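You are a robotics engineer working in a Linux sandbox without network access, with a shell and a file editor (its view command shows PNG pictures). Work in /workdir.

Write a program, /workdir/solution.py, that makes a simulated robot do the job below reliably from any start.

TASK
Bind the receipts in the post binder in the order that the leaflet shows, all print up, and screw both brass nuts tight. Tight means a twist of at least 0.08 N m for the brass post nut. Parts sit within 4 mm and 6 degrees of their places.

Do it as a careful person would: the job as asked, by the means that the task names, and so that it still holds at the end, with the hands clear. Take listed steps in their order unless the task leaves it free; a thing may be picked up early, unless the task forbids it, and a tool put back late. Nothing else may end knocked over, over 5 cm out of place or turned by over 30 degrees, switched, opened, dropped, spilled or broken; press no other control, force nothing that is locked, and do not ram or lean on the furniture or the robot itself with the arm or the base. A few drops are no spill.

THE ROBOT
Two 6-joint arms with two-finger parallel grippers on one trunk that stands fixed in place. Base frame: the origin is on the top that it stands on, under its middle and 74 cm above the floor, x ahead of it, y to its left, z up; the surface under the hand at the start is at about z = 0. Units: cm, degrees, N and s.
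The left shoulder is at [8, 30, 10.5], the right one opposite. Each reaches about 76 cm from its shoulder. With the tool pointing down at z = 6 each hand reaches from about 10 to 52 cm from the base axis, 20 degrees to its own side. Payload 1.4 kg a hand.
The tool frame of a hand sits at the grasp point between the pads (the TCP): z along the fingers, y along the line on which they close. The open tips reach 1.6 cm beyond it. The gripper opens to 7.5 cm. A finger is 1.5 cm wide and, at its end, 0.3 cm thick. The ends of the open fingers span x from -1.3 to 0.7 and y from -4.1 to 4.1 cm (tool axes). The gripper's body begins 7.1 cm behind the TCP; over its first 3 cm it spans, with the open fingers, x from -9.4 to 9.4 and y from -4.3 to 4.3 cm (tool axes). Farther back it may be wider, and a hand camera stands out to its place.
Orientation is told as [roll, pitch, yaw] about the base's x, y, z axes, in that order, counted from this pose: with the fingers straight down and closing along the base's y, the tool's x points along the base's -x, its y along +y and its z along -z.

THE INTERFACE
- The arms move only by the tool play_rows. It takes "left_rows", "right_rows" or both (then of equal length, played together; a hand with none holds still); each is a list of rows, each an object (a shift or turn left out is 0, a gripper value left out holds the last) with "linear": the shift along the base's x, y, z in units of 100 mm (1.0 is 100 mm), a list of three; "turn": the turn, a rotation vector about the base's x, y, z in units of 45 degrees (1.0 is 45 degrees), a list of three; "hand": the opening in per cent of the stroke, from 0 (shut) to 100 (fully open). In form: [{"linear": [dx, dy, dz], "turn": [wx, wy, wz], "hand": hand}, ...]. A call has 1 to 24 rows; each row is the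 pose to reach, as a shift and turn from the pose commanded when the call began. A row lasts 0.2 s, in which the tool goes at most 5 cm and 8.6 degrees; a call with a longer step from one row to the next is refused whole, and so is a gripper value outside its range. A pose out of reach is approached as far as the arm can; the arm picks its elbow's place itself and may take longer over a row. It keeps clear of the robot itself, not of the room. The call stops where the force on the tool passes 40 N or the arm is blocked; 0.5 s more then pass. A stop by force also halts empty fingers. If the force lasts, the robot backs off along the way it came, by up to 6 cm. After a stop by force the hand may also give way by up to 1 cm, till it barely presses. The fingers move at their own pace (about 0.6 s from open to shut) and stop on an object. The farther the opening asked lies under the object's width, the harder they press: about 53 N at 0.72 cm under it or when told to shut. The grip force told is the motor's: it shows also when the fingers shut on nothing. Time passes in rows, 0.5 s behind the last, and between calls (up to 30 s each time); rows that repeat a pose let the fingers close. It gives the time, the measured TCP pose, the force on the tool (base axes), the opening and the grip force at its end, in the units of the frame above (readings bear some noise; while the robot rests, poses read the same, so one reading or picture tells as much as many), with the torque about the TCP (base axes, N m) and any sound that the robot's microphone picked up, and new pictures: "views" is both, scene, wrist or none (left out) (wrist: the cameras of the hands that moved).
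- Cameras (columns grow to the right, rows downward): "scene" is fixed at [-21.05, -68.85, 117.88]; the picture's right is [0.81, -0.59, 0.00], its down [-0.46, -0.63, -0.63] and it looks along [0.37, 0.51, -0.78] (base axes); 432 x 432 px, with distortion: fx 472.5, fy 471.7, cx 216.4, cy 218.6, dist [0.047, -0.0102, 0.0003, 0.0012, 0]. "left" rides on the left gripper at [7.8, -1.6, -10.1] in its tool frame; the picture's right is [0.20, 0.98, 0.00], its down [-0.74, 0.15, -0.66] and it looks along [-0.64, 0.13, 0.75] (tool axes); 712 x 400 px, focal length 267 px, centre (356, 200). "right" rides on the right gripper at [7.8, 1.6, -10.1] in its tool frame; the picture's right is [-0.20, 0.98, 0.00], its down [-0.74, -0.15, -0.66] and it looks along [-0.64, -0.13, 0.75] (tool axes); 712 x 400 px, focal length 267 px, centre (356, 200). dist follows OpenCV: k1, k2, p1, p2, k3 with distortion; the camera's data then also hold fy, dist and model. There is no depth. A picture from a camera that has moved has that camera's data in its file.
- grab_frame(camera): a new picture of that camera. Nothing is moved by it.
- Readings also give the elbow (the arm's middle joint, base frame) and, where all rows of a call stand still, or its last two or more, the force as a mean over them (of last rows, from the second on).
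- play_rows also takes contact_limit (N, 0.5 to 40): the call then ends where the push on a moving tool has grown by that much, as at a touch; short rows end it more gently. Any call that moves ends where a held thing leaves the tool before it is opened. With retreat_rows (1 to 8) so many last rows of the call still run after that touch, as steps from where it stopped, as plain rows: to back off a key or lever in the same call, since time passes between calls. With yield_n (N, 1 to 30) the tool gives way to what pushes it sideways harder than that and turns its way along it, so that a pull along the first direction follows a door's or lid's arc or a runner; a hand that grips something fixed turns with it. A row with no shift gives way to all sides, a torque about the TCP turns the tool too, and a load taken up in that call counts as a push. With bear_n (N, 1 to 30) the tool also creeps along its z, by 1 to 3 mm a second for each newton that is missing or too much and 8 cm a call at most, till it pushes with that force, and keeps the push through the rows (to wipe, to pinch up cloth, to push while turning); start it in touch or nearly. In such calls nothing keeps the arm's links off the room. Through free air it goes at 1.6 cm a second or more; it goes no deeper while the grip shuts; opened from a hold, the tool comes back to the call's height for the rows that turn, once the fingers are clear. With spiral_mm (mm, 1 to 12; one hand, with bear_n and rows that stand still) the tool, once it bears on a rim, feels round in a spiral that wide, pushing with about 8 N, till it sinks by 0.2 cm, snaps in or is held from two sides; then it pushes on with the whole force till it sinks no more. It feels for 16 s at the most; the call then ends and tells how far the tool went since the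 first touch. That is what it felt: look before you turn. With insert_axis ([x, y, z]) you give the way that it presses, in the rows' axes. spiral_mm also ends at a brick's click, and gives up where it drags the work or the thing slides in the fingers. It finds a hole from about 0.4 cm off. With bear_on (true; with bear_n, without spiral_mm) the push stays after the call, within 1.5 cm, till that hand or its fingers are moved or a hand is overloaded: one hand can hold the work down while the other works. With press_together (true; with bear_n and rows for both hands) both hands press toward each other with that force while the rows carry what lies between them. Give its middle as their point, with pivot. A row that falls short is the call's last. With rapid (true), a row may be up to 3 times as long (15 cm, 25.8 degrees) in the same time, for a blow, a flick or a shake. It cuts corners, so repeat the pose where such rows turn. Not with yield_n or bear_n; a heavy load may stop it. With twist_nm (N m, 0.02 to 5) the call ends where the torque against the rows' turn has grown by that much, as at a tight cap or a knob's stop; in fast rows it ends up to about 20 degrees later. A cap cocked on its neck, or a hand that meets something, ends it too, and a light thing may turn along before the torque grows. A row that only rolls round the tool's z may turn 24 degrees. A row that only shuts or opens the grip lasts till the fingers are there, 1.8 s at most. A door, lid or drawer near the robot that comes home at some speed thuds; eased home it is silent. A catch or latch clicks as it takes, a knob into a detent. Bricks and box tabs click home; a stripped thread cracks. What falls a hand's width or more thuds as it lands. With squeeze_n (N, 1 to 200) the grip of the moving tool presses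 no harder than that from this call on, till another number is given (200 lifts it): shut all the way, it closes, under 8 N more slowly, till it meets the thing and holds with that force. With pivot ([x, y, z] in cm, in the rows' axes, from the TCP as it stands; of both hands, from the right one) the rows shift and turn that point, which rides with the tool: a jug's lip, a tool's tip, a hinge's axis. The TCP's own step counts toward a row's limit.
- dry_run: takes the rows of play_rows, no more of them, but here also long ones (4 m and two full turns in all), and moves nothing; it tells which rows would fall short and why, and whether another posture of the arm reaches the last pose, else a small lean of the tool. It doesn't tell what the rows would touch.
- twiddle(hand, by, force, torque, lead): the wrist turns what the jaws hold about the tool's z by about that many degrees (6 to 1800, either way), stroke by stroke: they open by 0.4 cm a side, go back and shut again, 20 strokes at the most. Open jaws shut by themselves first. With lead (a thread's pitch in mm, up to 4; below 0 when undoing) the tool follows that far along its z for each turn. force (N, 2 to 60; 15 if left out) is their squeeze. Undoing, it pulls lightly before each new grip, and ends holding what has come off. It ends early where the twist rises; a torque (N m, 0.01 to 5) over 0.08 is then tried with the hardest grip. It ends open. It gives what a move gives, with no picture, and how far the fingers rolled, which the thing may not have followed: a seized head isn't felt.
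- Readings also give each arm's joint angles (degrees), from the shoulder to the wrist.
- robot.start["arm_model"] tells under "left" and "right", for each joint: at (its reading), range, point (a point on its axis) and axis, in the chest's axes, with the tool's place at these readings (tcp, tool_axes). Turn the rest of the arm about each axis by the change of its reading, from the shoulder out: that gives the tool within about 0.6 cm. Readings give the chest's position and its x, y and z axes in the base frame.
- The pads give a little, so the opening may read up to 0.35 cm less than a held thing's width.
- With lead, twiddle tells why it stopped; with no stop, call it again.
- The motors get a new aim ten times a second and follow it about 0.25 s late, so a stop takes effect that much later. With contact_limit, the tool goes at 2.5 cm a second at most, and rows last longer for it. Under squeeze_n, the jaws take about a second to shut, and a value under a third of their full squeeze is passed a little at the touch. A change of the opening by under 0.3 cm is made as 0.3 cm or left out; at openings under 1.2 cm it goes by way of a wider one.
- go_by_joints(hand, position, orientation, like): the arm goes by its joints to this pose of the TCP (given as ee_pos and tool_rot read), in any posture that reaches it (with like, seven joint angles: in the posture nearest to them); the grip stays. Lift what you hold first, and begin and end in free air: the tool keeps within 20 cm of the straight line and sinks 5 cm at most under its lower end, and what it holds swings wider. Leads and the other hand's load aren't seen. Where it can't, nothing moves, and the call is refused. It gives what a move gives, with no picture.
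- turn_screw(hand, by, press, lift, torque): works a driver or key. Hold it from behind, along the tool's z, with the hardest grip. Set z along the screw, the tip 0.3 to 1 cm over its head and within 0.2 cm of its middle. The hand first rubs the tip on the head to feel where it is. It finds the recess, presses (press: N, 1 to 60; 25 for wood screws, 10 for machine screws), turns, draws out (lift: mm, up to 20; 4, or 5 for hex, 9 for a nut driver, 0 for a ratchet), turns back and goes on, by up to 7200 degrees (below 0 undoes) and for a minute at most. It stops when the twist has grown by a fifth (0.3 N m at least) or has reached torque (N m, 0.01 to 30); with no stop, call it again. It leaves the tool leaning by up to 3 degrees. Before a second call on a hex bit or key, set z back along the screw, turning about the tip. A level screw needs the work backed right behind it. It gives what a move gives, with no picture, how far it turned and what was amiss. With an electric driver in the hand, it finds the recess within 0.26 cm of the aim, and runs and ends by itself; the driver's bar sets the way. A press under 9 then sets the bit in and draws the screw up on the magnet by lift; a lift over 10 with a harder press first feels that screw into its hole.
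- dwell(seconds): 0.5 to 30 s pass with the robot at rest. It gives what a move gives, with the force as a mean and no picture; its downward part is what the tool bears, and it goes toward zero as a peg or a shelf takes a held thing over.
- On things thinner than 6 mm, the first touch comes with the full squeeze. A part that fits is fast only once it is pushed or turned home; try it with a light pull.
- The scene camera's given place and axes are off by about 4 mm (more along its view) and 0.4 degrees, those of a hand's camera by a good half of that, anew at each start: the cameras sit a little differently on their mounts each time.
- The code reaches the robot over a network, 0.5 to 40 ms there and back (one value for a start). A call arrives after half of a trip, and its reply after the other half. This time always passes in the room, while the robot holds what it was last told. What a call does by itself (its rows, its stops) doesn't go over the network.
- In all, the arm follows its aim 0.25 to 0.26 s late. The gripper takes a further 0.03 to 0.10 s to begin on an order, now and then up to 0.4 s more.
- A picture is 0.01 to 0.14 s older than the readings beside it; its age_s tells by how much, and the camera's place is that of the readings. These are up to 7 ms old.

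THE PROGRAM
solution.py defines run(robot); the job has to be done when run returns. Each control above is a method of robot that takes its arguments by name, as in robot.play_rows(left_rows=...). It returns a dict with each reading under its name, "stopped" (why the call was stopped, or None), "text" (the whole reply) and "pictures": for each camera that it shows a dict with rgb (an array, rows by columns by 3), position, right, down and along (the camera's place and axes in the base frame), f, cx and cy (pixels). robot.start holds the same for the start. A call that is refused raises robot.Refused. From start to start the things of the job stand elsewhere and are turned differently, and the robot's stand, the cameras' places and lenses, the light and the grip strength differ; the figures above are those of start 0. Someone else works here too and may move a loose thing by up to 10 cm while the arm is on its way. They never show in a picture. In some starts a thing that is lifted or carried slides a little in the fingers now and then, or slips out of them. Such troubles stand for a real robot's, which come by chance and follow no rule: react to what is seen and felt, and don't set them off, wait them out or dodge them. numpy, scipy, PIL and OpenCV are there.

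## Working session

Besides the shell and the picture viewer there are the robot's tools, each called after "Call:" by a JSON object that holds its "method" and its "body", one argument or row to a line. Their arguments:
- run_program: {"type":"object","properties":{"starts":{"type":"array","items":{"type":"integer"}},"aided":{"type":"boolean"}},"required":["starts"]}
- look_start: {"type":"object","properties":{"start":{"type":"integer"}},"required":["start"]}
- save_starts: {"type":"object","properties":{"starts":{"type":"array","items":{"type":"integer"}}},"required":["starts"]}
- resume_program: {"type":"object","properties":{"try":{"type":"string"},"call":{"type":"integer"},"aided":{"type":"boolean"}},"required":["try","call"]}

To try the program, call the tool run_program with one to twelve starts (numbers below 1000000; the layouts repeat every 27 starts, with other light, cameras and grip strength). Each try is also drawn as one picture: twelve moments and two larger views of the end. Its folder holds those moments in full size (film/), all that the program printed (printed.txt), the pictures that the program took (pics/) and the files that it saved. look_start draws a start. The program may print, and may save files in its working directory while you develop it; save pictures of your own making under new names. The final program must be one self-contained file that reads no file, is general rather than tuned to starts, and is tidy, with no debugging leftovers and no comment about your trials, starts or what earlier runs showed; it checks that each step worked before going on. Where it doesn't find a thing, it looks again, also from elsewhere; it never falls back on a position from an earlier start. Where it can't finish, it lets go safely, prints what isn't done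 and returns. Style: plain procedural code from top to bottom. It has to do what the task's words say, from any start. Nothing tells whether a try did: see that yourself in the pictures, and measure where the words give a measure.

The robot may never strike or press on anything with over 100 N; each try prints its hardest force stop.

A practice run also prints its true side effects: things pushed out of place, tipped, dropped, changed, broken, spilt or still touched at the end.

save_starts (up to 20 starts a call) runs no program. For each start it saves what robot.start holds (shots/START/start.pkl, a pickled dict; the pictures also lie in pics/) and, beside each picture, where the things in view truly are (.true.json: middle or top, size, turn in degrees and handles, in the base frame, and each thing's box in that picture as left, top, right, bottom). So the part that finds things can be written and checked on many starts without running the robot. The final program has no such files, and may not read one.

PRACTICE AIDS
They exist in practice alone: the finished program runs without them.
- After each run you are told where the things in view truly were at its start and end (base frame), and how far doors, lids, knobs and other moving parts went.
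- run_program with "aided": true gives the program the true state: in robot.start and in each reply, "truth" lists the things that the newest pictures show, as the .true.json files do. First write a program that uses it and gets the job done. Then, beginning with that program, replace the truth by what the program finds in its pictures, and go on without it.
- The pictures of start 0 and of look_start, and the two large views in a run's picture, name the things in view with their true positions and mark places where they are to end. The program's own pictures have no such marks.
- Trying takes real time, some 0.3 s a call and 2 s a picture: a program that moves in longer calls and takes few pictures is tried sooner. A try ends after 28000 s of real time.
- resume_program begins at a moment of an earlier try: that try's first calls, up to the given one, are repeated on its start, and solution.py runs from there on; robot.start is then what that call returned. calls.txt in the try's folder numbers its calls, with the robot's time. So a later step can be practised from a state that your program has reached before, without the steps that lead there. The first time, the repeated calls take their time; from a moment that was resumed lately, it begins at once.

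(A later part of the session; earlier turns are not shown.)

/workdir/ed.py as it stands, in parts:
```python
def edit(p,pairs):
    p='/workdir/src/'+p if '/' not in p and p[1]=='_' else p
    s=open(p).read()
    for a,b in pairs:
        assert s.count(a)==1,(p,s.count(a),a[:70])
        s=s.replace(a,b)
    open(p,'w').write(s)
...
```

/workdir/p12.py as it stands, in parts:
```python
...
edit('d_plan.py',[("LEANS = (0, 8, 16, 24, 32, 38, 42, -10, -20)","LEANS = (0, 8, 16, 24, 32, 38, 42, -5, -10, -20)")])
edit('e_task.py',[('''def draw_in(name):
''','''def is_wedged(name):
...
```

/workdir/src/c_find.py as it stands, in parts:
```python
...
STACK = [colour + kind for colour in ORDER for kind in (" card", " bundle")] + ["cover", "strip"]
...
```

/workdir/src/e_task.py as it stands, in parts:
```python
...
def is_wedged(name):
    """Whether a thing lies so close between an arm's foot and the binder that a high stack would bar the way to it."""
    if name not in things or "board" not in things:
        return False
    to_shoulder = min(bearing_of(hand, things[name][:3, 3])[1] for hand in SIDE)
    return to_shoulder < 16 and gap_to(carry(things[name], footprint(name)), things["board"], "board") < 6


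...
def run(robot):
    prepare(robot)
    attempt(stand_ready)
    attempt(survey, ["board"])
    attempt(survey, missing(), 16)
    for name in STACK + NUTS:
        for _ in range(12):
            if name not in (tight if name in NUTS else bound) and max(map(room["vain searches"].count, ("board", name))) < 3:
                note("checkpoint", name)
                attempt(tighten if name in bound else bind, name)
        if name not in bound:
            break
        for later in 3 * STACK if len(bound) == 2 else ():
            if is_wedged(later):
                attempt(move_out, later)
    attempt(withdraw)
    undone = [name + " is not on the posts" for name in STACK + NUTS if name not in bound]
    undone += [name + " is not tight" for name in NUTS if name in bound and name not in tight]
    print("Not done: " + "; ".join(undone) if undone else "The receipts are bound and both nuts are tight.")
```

```bash
cd /workdir && cat > p13.py <<'E'
from ed import *
edit('e_task.py',[("to_shoulder < 16 and","to_shoulder < 14.2 and"),("for later in 3 * STACK if len(bound) == 2 else ():","for later in 3 * STACK[5:] if len(bound) == 2 else ():")])
E
python3 p13.py && ./mk r1.py && cat src/b_vision.py | sed -n 1,470p
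```

```text
# ---------------------------------------------------------------- the things

ORDER = ["green", "orange", "blue", "red", "yellow"]  # from the bottom up, each card under its bundle
REST_TOP = 1.3
POST_TOP = 8.3
LEAFLET_FOOT, LEAFLET_HALF = 54.0, 21.0  # the leaflet stands behind the binder and leans away from it
SILL = 67.5  # the wrist has to stay short of the window sill behind the leaflet
RIGHT_END, LEFT_END = -54.0, 50.0  # this job's part of the table, counted from the binder
POSTS = np.array([[-4.0, 1.7, 0.0], [4.0, 1.7, 0.0]])

# A thing's frame lies on its top face, midway between its holes, with x along it.
# Depth is how far the fingertips reach below that face; spins are the turns that leave the thing alike.
SHAPES = {
    "board": dict(size=(15.6, 6.8, 0.7), colour="maroon", holes=[], middle=0.7),
    "bundle": dict(size=(13.0, 5.6, 0.9), colour="paper", holes=POSTS, depth=0.7),
    "cover": dict(size=(13.6, 5.6, 0.5), colour="maroon", holes=POSTS, depth=0.55, label=(8.0, 2.2, -1.0)),
    "strip": dict(size=(11.0, 1.6, 0.5), colour="steel", holes=POSTS * [1, 0, 0], bore=0.28, depth=0.65, spins=(0, 180)),
    "nut": dict(size=(2.15, 2.15, 1.3), colour="brass", holes=[], depth=0.75, side=0.9, spins=range(0, 360, 20)),
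}
for number, colour in enumerate(ORDER):
    SHAPES[colour + " card"] = dict(size=(13.0, 5.6, 0.2), colour=colour, holes=POSTS, depth=0.55, tab=2.2 - 1.1 * number)
for shape in SHAPES.values():
    shape.setdefault("middle", 0.0)
    shape.setdefault("bore", 0.33)
    shape.setdefault("spins", (0,))

# Colours as log(red / green), log(blue / green): the full shade first, then those that it takes on in glare.
WOOD = np.array([0.23, -0.24])
HUES = dict(paper=[(0.02, -0.03)], red=[(0.92, -0.05), (0.7, -0.03)], orange=[(0.56, -0.66), (0.34, -0.48)],
            yellow=[(0.15, -0.92), (0.04, -0.52), (0.02, -0.3)], green=[(-0.6, -0.58)], blue=[(-0.3, 0.6), (-0.18, 0.38)],
            maroon=[(0.4, 0.04)])
BAND_HUES = dict(red=-3, orange=-44, yellow=-85, green=-136, blue=116)  # the bands' colours as angles in that plane
METALS = dict(steel=[(0.01, -0.02)], brass=[(0.25, -0.85)])
BLEACHING = ("orange", "yellow")  # in strong light these cards take on the table's hue, and show only by their glow
# Which cue and which edges to seek at first, and which edges at last: a thing's sides may or may not look like its face.
EDGE_STYLES = dict(maroon=[("hue", "body", "body"), ("hue", "face", "both")], paper=[("light", "face", "both"), ("light", "body", "both")],
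                   steel=[("hue", "body", "body"), ("hue", "face", "body"), ("hue", "face", "face"), ("glow", "face", "face")],
                   brass=[("hue", "face", "both"), ("hue", "body", "both"), ("glow", "face", "both")],
                   **dict.fromkeys(BLEACHING, [("hue", "body", "body"), ("glow", "body", "body")]))

# The outlines of the two fingers in the right hand's picture, shut and open.
FINGER_OUTLINES = np.array([
    [[(349, 163), (355, 180), (366, 317), (486, 313), (503, 350), (503, 400), (263, 400), (263, 354), (284, 283)],
     [(277, 175), (288, 193), (298, 327), (342, 327), (355, 360), (355, 400), (139, 400), (139, 364), (178, 293)]],
    [[(356, 163), (369, 200), (432, 282), (438, 312), (440, 366), (440, 400), (380, 400), (379, 340), (356, 175)],
     [(431, 148), (463, 182), (577, 265), (598, 293), (548, 366), (555, 400), (466, 400), (464, 340), (428, 160)]]])
# The ends of straight stretches of the open fingers' edges, in the frame of the right hand's camera.
FINGER_EDGES = np.array([
    [(-3.58, -0.63, 14.85), (-2.94, 4.45, 13.83)], [(-3.99, 0.45, 10.57), (-3.9, -1.12, 13.16)], [(-4.76, 2.33, 7.78), (-4.09, 0.67, 10.22)],
    [(4.28, 3.69, 11.65), (3.77, -1.9, 13.81)], [(3.67, -2.42, 12.32), (3.78, -0.82, 9.61)], [(3.9, -0.5, 8.98), (4.64, 1.01, 6.34)]])


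# ---------------------------------------------------------------- seeing

def clear_of_fingers(hand, width):
    covered = np.zeros((400, 712), np.uint8)
    for shut, wide in FINGER_OUTLINES:
        cv2.fillPoly(covered, [np.int32(shut + (wide - shut) * width / 7.5)], 1)
    cv2.fillPoly(covered, [np.int32([(195, 374), (500, 349), (520, 400), (195, 400)])], 1)
    covered = cv2.dilate(covered, cv2.getStructuringElement(cv2.MORPH_ELLIPSE, (15, 15)))
    covered[:3] = covered[-3:] = covered[:, :3] = covered[:, -3:] = 1
    return np.float32(1 - (covered if hand == "right" else covered[:, ::-1]))


def above_surroundings(image, weights, blur):
    """An image less its weighted local mean."""
    weights = np.float32(weights) + 1e-3
    mean = cv2.GaussianBlur(image[::8, ::8] * weights, (0, 0), blur) / cv2.GaussianBlur(weights, (0, 0), blur)
    return image - cv2.resize(mean, (712, 400))


def make_view(hand, picture):
    """A picture with its camera's pose, its colours freed of the cast that the table shows, and two measures of brightness.

    Its light is its blue set against the table's, its glow is its red and green set against all that is near."""
    arm = arms[hand]
    pose, centre = tool_pose(hand) @ arm["mount"], np.array([picture["cx"], picture["cy"]])
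    smooth = cv2.GaussianBlur(np.float32(picture["rgb"]), (0, 0), 0.6)
    logs = np.log(smooth + 10)
    hue = logs[..., [0, 2]] - logs[..., [1]]
    overexposed = np.clip((smooth[..., 0] - 243) / 8, 0, 1) * np.clip((0.8 - smooth[..., 2] / smooth[..., 0]) / 0.1, 0, 1)
    hue[..., 0] += overexposed * np.clip((245 - smooth[..., 1]) / 150, 0, 0.25)
    wooden = np.linalg.norm(hue - WOOD, axis=2)[::8, ::8] < 0.15
    rays = np.dstack([*np.meshgrid(np.arange(0, 712, 8) - centre[0], np.arange(0, 400, 8) - centre[1]), np.full(wooden.shape, picture["f"])])
    ahead, _, up = np.moveaxis(rays @ pose[:3, :3].T, -1, 0)
    table = wooden & (np.abs(pose[0, 3] - pose[2, 3] * ahead / np.minimum(up, -1) - LEAFLET_FOOT / 2) < LEAFLET_FOOT / 2)
    if table.mean() > 0.1:
        arm["cast"] = np.median(hue[::8, ::8][table], axis=0) - WOOD
    clear = clear_of_fingers(hand, arm["width"])
    return dict(hand=hand, q=arm["q"], pose=pose, focal=picture["f"], centre=centre, clear=clear, rgb=smooth,
                hue=hue - np.float32(arm["cast"]), light=above_surroundings(logs[..., 2], wooden, 7),
                glow=6 * above_surroundings(logs[..., 0] + logs[..., 1], clear[::8, ::8], 3.5))


def look(hand):
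    arm = arms[hand]
    travel = np.abs(arm["q"] - arm["seen_at"]).max()
    arm["doubt"] = arm["doubt"] + np.eye(6) * (0.007 * travel) ** 2
    arm["seen_at"] = arm["q"]
    return make_view(hand, room["robot"].grab_frame(camera=hand)["pictures"][hand])


def pixels(view, points):
    local = carry(inverse(view["pose"]), points)
    return local[..., :2] / np.maximum(local[..., 2:], 1e-3) * view["focal"] + view["centre"]


def sample(image, at):
    grid = np.float32(np.clip(at, -9, 999)).reshape(-1, at.shape[-2], 2)
    values = cv2.remap(image, grid, None, cv2.INTER_LINEAR)
    return values.reshape(at.shape[:-1] + image.shape[2:])


def likeness(view, colour):
    """For each pixel, from 0 to 1, how much more it looks like this colour than like the table."""
    if colour not in view:
        tint, likes = view["hue"] - WOOD, []
        for axis in {**HUES, **METALS}[colour] - WOOD:
            along, across = tint @ axis / (axis @ axis), np.abs(tint @ [axis[1], -axis[0]]) / (axis @ axis)
            likes.append(np.clip(1.3 * along, 0, 1) * np.clip(2 - 2.5 * across / np.maximum(along, 0.6), 0, 1))
        if colour == "paper":
            likes[0] *= np.clip(view["light"] / 0.4 + 0.2, 0, 1)
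        glare = np.clip((view["light"] + tint @ [1, -1]) / 0.2 - 0.5, 0, 1)
        view[colour] = np.float32(np.maximum(likes[0], glare * np.max(likes, axis=0)))
    return view[colour]


def cues_for(view, colour):
    """Images in which things of this colour stand out, from 0 to 1: by their hue, and by their brightness if that may hide the hue."""
    by_hue, shine = likeness(view, colour), np.clip(view["glow"] - 0.8, 0, 1)
    if colour in METALS:
        return [by_hue, np.maximum(by_hue, shine) if colour == "brass" else by_hue * shine]
    return [by_hue, np.clip(2 * view["glow"], 0, 1) * is_warm(view["hue"])] if colour in BLEACHING else [by_hue]


def is_warm(hue):
    return (hue[..., 1] < -0.12) & (np.abs(hue[..., 0] - 0.2) < 0.3)


def masks_of(shape, yaw, cell):
    """Templates of a thing's face and of the margin round it, seen from above.  They allow for its looking a tenth too large."""
    length, width, _ = shape["size"]
    count = int(np.hypot(1.1 * length + 2, 1.1 * width + 2) / 2 / cell)
    steps = np.arange(-count, count + 1) * cell
    x, y = carry(turn(z=-yaw), np.dstack([*np.meshgrid(steps, steps), np.zeros((len(steps),) * 2)])).T[:2]
    x, y = x.T, y.T
    outside, beyond = (np.hypot(x, y) - half * length if shape["colour"] == "brass" else
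                       np.maximum(np.abs(x) - half * length, np.abs(y) - half * width) for half in (0.5, 0.55))
    face, margin = outside < -0.1, (beyond > 0.2) & (beyond < 1.1)
    if shape["colour"] == "paper":
        face &= np.abs(x) > 1.8
    return np.float32(face / face.sum()), np.float32(margin / margin.sum())


def matches(view, shape, cue, top, middle, reach, most, cell=0.45):
    """The poses at which a shape with its top at this height best covers a bright part of the cue, the best first."""
    steps = np.arange(-reach - 8, reach + 8, cell)
    grid = np.dstack([*np.meshgrid(middle[0] + steps, middle[1] + steps), np.full((len(steps),) * 2, top)])
    at = pixels(view, grid)
    rays = grid - view["pose"][:3, 3]
    seen = sample(view["clear"], at) * (np.linalg.norm(rays[..., :2], axis=2) < -2.3 * rays[..., 2])
    seen = np.float32(seen)
    like = sample(np.float32(cue), at) * seen
    best, best_yaw = np.zeros_like(like), np.zeros_like(like)
    for yaw in [0] if shape["colour"] == "brass" else range(0, 180, 10):
        face, margin = masks_of(shape, yaw, cell)
        face_seen, margin_seen, on_face, on_margin = (cv2.filter2D(image, -1, mask, borderType=cv2.BORDER_CONSTANT)
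                                                      for image in (seen, like) for mask in (face, margin))
        contrast = on_face / (face_seen + 0.01) - 1.3 * on_margin / (margin_seen + 0.01)
        score = contrast * np.clip(face_seen / 0.7, 0, 1)
        best_yaw[score > best] = yaw
        best = np.maximum(best, score)
    best[np.abs(grid[..., :2] - middle[:2]).max(axis=2) > reach] = 0
    found = []
    while len(found) < most and best.max() > 0.25:
        peak = np.unravel_index(best.argmax(), best.shape)
        found.append(lying(*grid[peak], best_yaw[peak]) @ shift(x=-shape["middle"]))
        best[np.linalg.norm(grid - grid[peak], axis=2) < shape["size"][1] * 0.9] = 0
    return found


def candidates(view, shape, top, middle, reach, most=4):
    """Rough poses at which a thing of this shape may lie with its top at this height."""
    return [pose for cue in cues_for(view, shape["colour"]) for pose in matches(view, shape, cue, top, middle, reach, most)]


def circle(middle, radius, count):
    angles = np.linspace(0, 2 * np.pi, count, endpoint=False)
    outward = np.c_[np.cos(angles), np.sin(angles), np.zeros(count)]
    return middle + radius * outward, outward


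def rectangle(length, width):
    """Points along a rectangle's sides, with their outward directions."""
    xs, ys = np.arange(0.4 - length / 2, length / 2 - 0.3, 0.3), np.linspace(0.3 - width / 2, width / 2 - 0.3, int(width / 0.25))
    sides = [(x, sign * width / 2, 0, 0, sign, 0) for sign in (-1, 1) for x in xs]
    ends = [(sign * length / 2, y, 0, sign, 0, 0) for sign in (-1, 1) for y in ys]
    return np.hsplit(np.array(sides + ends), 2)


def outline(shape, eye, edges):
    """Points on a thing's edges, with their outward directions: of its "face", of its whole "body" as seen from eye, or "both"."""
    length, width, height = shape["size"]
    points, outward = circle(np.zeros(3), length / 2, 32) if shape["colour"] == "brass" else rectangle(length, width)
    under_band = (shape["colour"] == "paper") & (np.abs(points[:, 0]) < 1.9)
    at_tab = (outward[:, 0] > 0) & (np.abs(points[:, 1] - shape.get("tab", 99)) < 0.8)
    points, outward = points[~under_band & ~at_tab] + [shape["middle"], 0, 0], outward[~under_band & ~at_tab]
    faces_eye = ((eye - points) * outward).sum(axis=1) > 0
    lower = points - [0, 0, shape.get("side", height)] * faces_eye[:, None]
    parts = [(lower if edges == "body" else points, outward)]
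    if edges == "both":
        distinct = np.linalg.norm(np.cross(points - eye, lower - eye), axis=1) > 0.011 * ((points - eye) ** 2).sum(axis=1)
        parts.append((lower[distinct], outward[distinct]))
    if "label" in shape:
        border, inward = rectangle(*shape["label"][:2])
        parts.append((border + [0, shape["label"][2], 0], -inward))
    return [np.vstack(column) for column in zip(*parts)]


def hole_rims(shape):
    rims = [circle(hole, shape["bore"], 18) for hole in shape["holes"]]
    return np.vstack([rim[0] for rim in rims]), -np.vstack([rim[1] for rim in rims])


def find_edges(view, pose, points, outward, reach, image, signed):
    """Searches across each edge point for the step in the image: where it is, which way is across, and how strong."""
    at = pixels(view, carry(pose, points))
    sideways = np.cross(outward, np.where(np.abs(outward[:, 2:]) < 0.5, [0, 0, 1], [1, 0, 0]))
    tangent = pixels(view, carry(pose, points + 0.02 * sideways)) - at
    across = tangent[:, ::-1] * [1, -1] / (np.linalg.norm(tangent, axis=1, keepdims=True) + 1e-9)
    across *= np.sign(((pixels(view, carry(pose, points + 0.02 * outward)) - at) * across).sum(axis=1, keepdims=True))
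    window = 5 if signed else 3
    steps = np.arange(-2 * reach - window, 2 * reach + window + 1) / 2
    lines = at[:, None] + steps[None, :, None] * across[:, None]
    along = across[:, None, ::-1] * [1, -1]
    profile = np.atleast_3d(sum(sample(image, lines + k * along) for k in (-1, 0, 1)) / 3)
    sums = np.cumsum(np.pad(profile, ((0, 0), (1, 0), (0, 0))), axis=1)
    k = np.arange(window, len(steps) - window)
    fall = (sums[:, k] - sums[:, k - window] - sums[:, k + window + 1] + sums[:, k + 1]) / window
    response = fall[..., 0] if signed else np.linalg.norm(fall, axis=2)
    peak = (response * (1 - 0.4 * (steps[k] / reach) ** 2)).argmax(axis=1)
    rows, inner = np.arange(len(at)), np.clip(peak, 1, len(k) - 2)
    before, strength, after = response[rows, inner - 1], response[rows, inner], response[rows, inner + 1]
    offset = steps[k][inner] + 0.25 * np.clip((before - after) / np.minimum(before - 2 * strength + after, -1e-6), -2, 2)
    seen = sample(view["clear"], at[None])[0] > 0.99
    return at + offset[:, None] * across, across, strength * (peak == inner) * seen, seen


def solve(residuals, step, spread, rounds=3, scale=0.5):
    """Robust least squares in pixels, with a prior of this spread on the unknowns.  Gives them and their covariance."""
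    prior = np.diag(1 / np.square(spread))
    for _ in range(rounds):
        value, jacobian = slopes(residuals, step)
        weighted = jacobian.T / (1 + (value / scale) ** 2)
        covariance = np.linalg.inv(weighted @ jacobian + prior)
        step = step - covariance @ (weighted @ value + prior @ step)
    return step, covariance


def fit_edges(view, shape, guess, spread, reaches, anchors, cue, rough_edges, fine_edges):
    def misses(trial):
        return np.ravel([pixels(view, carry(guess @ nudge(trial), point)) - at for point, at in anchors])

    step = solve(misses, np.zeros(6), spread, scale=20)[0]
    for number, reach in enumerate([*reaches, 3, 2, 2]):
        rough = number < len(reaches)
        pose = guess @ nudge(step)
        points, outward = outline(shape, carry(inverse(pose), view["pose"][:3, 3]), rough_edges if rough else fine_edges)
        if rough:
            image, least = likeness(view, shape["colour"]) if cue == "hue" else view[cue], 0.25
        else:
            image, least = view["rgb"], 7
            if len(shape["holes"]):
                points, outward = (np.vstack(pair) for pair in zip((points, outward), hole_rims(shape)))
        edges, across, strength, seen = find_edges(view, pose, points, outward, reach, image, rough)
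        good = strength > least

        def residuals(trial):
            gaps = ((pixels(view, carry(guess @ nudge(trial), points[good])) - edges[good]) * across[good]).sum(axis=1)
            return np.r_[gaps, np.tile(misses(trial), 6)]

        step, covariance = solve(residuals, step, spread, scale=reach / 4)
    agreeing = (np.abs(residuals(step)[:good.sum()]) < 0.9).sum()
    return dict(pose=guess @ nudge(step), covariance=covariance, agree=agreeing / max(seen.sum(), 1), seen=seen.mean())


def fit(view, shape, guess, spread, reaches=(12, 8, 5), anchors=()):
    """Fits a thing's outline, and any points whose pixels are known.  Gives its pose, how much of it agrees, and how much is in view."""
    styles = EDGE_STYLES.get(shape["colour"], [("hue", "body", "body")])
    return max((fit_edges(view, shape, guess, spread, reaches, anchors, *style) for style in styles), key=lambda found: found["agree"])


def fit_closely(view, shape, guess, spread, slides):
    """A fit that is begun anew at several places along the thing's length, since other edges may lie close to its ends."""
    first = fit(view, shape, guess, spread)
    middle = guess @ levelled(inverse(guess) @ first["pose"], 0)
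    fits = [fit(view, shape, start, spread, (4,)) for start in [guess] + [middle @ shift(x=slid) for slid in slides]]
    return max(fits + [first], key=lambda found: found["agree"])


def find_rounds(view, pose, middles, rings, slack, least=0.3):
    """Seeks a round feature, made of rings at given heights, near each of these points.  Gives those found with their pixels."""
    steps = np.arange(-12, 12.1, 0.25)
    shifts, anchors, scores = np.array([(u, v) for u in steps for v in steps]), [], []
    for middle in middles:
        at = pixels(view, carry(pose, np.vstack([circle(middle + [0, 0, z], radius, 48)[0] for z, radius in rings])))
        across = circle(np.zeros(3), 1, 360)[1][:, :2]
        border = at[(across @ at.T).argmax(axis=1)]
        lengths = np.cumsum(np.linalg.norm(border - np.roll(border, 1, axis=0), axis=1))
        even = np.linspace(lengths[0], lengths[-1], 36, endpoint=False)
        border, across = (np.stack([np.interp(even, lengths, column) for column in values.T], axis=1) for values in (border, across))
        inside, outside, beyond = (sample(view["rgb"], shifts[:, None] + border + k * across) for k in (-1.0, 1.0, 2.4))
        contrast = np.tanh(np.linalg.norm(inside - outside, axis=2) / 70) - 0.6 * np.tanh(np.linalg.norm(outside - beyond, axis=2) / 70)
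        seen = sample(view["clear"], shifts[:, None] + border)
        score = (contrast * seen).mean(axis=1) / np.maximum(seen.mean(axis=1), 0.6)
        score -= (np.linalg.norm(shifts, axis=1) * np.linalg.norm(carry(pose, middle) - view["pose"][:3, 3]) / view["focal"] / slack) ** 2
        note("stud", "", shifts[score.argmax()], score.max())
        if seen[score.argmax()].mean() > 0.6:
            scores.append(score.max())
        if score.max() > 0.28:
            anchors.append((middle, pixels(view, carry(pose, middle)) + shifts[score.argmax()]))
    return anchors if scores and np.mean(scores) > least else []


def spot(view, image, pose, middle, radius):
    """The mean of an image over a disc on a thing's face, or None if that is hidden."""
    points = np.vstack([circle(np.array(middle), radius * part, 8)[0] for part in (0.5, 1)])
    at = pixels(view, carry(pose, points))[None]
    return sample(image, at)[0].mean(axis=0) if sample(view["clear"], at).min() > 0.99 else None


def hole_contrast(view, pose, holes):
    """How plainly holes show at those of these places that are in view."""
    contrasts = []
    for hole in holes:
        inside = spot(view, view["rgb"], pose, hole, 0.16)
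        rim = sample(view["rgb"], pixels(view, carry(pose, circle(hole, 0.62, 12)[0]))[None])[0]
        if inside is not None:
            contrasts.append(np.percentile(np.linalg.norm(np.log((rim + 10) / (inside + 10)), axis=1), 25))
    return np.mean(contrasts) if contrasts else 0.0


def post_contrast(view, binder):
    """How plainly thin lines show where the posts of a board at this pose would be."""
    if "lines" not in view:
        green = np.log(view["rgb"][..., 1] + 10)
        lines = np.maximum(*(cv2.morphologyEx(green, kind, np.ones((19, 19))) for kind in (cv2.MORPH_TOPHAT, cv2.MORPH_BLACKHAT)))
        view["lines"] = cv2.dilate(lines, np.ones((11, 11)))
    at = pixels(view, carry(binder, [post + [0, 0, z] for post in POSTS for z in (4, 5, 6, 7)]))[None]
    contrasts = sample(view["lines"], at)[sample(view["clear"], at) > 0.99]
    return np.percentile(contrasts, 30) if len(contrasts) > 3 else 0.0


def face_hues(view, shape, pose):
    """The hues of those halves of a thing's face that are in view."""
    length, width, _ = shape["size"]
    halves = []
    for sign in (-1, 1):
        points = [[sign * x * length + shape["middle"], y * width, 0] for x in (0.2, 0.33, 0.39, 0.45) for y in (-0.4, -0.15, 0.1, 0.4)]
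        at = pixels(view, carry(pose, points))[None]
        halves.append(sample(view["hue"], at)[0][sample(view["clear"], at)[0] > 0.99])
    return [np.median(hues, axis=0) for hues in halves if len(hues) >= 3]


def shows_colour(view, shape, pose):
    """Whether a half of a thing's face is in view, and neither half has a wrong colour."""
    choices = {**HUES, None: [WOOD, 0.65 * WOOD]}
    colours = {min(choices, key=lambda name: np.linalg.norm(hue - choices[name], axis=1).min()) for hue in face_hues(view, shape, pose)}
    return colours == {shape["colour"]}


def may_show_colour(view, shape, pose):
    """Whether a thing's face shows its colour, or what strong light may leave of it."""
    bleached = shape["colour"] in BLEACHING and {bool(is_warm(hue)) for hue in face_hues(view, shape, pose)} == {True}
    return bleached or shows_colour(view, shape, pose)


def tab_colour(view, pose):
    """The colour of the card that has its tab where a card at this pose shows one, or None."""
    differences = {}
    for colour in ORDER:
        face, tab = (spot(view, view["rgb"], pose, (x, SHAPES[colour + " card"]["tab"], 0), 0.25) for x in (5.9, 7.1))
        if face is not None and tab is not None:
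            differences[colour] = np.linalg.norm(face - tab)
    ranked = sorted(differences, key=differences.get)
    return ranked[0] if len(ranked) > 2 and 2.5 * differences[ranked[0]] + 5 < differences[ranked[1]] else None


def bears_label(view, pose):
    """Whether a maroon face has a pale field on either side of its middle line, as the cover has and the board has not."""
    rows = [[spot(view, likeness(view, "maroon"), pose, (x, y, 0), 0.4) for x in (-2, -0.7, 0.7, 2)] for y in (-1.1, 1.1)]
    return any(sum(share is not None and share < 0.3 for share in row) >= 2 for row in rows)


def band_colour(view, pose):
    """The colour of a bundle's band, or None if it is hidden.

    Strong light bleaches the tops of the orange and the yellow band alike.  Then the side tells, and without it the band is "pale"."""
    hues = [spot(view, view["hue"], pose, (0, y, 0), 0.6) for y in (-2, -1, 0, 1, 2)]
    hues = [hue for hue in hues if hue is not None]
    if not hues:
        return None
    hue = np.median(hues, axis=0) - HUES["paper"][0]
    colour = min(ORDER, key=lambda colour: abs(wrap(np.degrees(np.arctan2(hue[1], hue[0])) - BAND_HUES[colour])))
    if np.linalg.norm(hue) > (0.45 if colour == "yellow" else 0.15):
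        return colour
    _, width, height = SHAPES["bundle"]["size"]
    eye = carry(inverse(pose), view["pose"][:3, 3])
    at = pixels(view, carry(pose, [(x, np.sign(eye[1]) * width / 2, -height / 2) for x in np.linspace(-1, 1, 5)]))[None]
    red, blue = np.median(sample(view["hue"], at)[0], axis=0)
    rows = view["focal"] * height * (abs(eye[1]) - width / 2) / (eye @ eye)
    if rows < 1.8 or sample(view["clear"], at).min() < 0.99 or blue > -0.45:
        return "pale"
    return "orange" if red > 0.36 else "yellow"


def fit_fingers(view, step):
    """How many points of the open fingers' edges agree, and the fingers' displacement before the camera, fitted from this guess."""
    darkness, mirror = -np.log(view["rgb"].max(axis=2) + 10), [-SIDE[view["hand"]], 1, 1]
    points = np.vstack([np.linspace(first, last, 12) for first, last in FINGER_EDGES]) * mirror
    outward = np.repeat([np.cross(last / last[2] - first / first[2], [0, 0, 1]) for first, last in FINGER_EDGES], 12, axis=0) * mirror
    for reach in (10, 6, 3, 2):
        edges, across, strength, _ = find_edges(view, nudge(step), points, outward, reach, darkness, True)

        def residuals(trial):
            return ((pixels(view, carry(nudge(trial), points)) - edges) * across).sum(axis=1)[strength > 0.15]

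        step = solve(residuals, step, [0.15, 0.15, 0.3, 0.2, 0.2, 0.2], scale=reach / 4)[0]
    return (np.abs(residuals(step)) < 0.9).sum(), step


def learn_mount(hand, picture):
    """Corrects the camera's place on the hand by where the open fingers show in its picture."""
    view = dict(make_view(hand, picture), pose=np.eye(4), clear=np.ones((400, 712), np.float32))
    guesses = [np.array([x, 0, z, 0, 0, 0]) for x in (0, -0.3, 0.3) for z in (0, -0.7, 0.7)]
    agreeing, step = max((fit_fingers(view, guess) for guess in guesses), key=lambda found: found[0])
    note("mount", hand, step, agreeing)
    arms[hand]["mount"] = arms[hand]["mount"] @ inverse(nudge(step))


def learn_offsets(view, found, top):
    """Corrects the arm's joint offsets by a thing that is known to lie level with its top at this height."""
    hand = view["hand"]
    arm = arms[hand]
    in_camera = inverse(view["pose"]) @ found["pose"]

    def unevenness(change):
        pose = forward(hand, view["q"] + change[:6]) @ arm["mount"] @ in_camera @ nudge(change[6:])
        return np.array([pose[2, 3] - top, np.degrees(pose[2, 0]), np.degrees(pose[2, 1])])

    error, jacobian = slopes(unevenness, np.r_[arm["offset"], np.zeros(6)])
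    by_joint, by_fit = jacobian[:, :6], jacobian[:, 6:]
    noise = by_fit @ found["covariance"] @ by_fit.T + by_joint * SLACK ** 2 @ by_joint.T + np.diag([0.1, 0.3, 0.3]) ** 2
    weight = np.linalg.inv(by_joint @ arm["doubt"] @ by_joint.T + noise)
    if error @ weight @ error > 20:
        return False
    gain = arm["doubt"] @ by_joint.T @ weight
    arm["offset"] = arm["offset"] - gain @ error
    arm["doubt"] = arm["doubt"] - gain @ by_joint @ arm["doubt"]
    view["pose"] = forward(hand, view["q"] + arm["offset"]) @ arm["mount"]
    found["pose"] = view["pose"] @ in_camera
    return True
```

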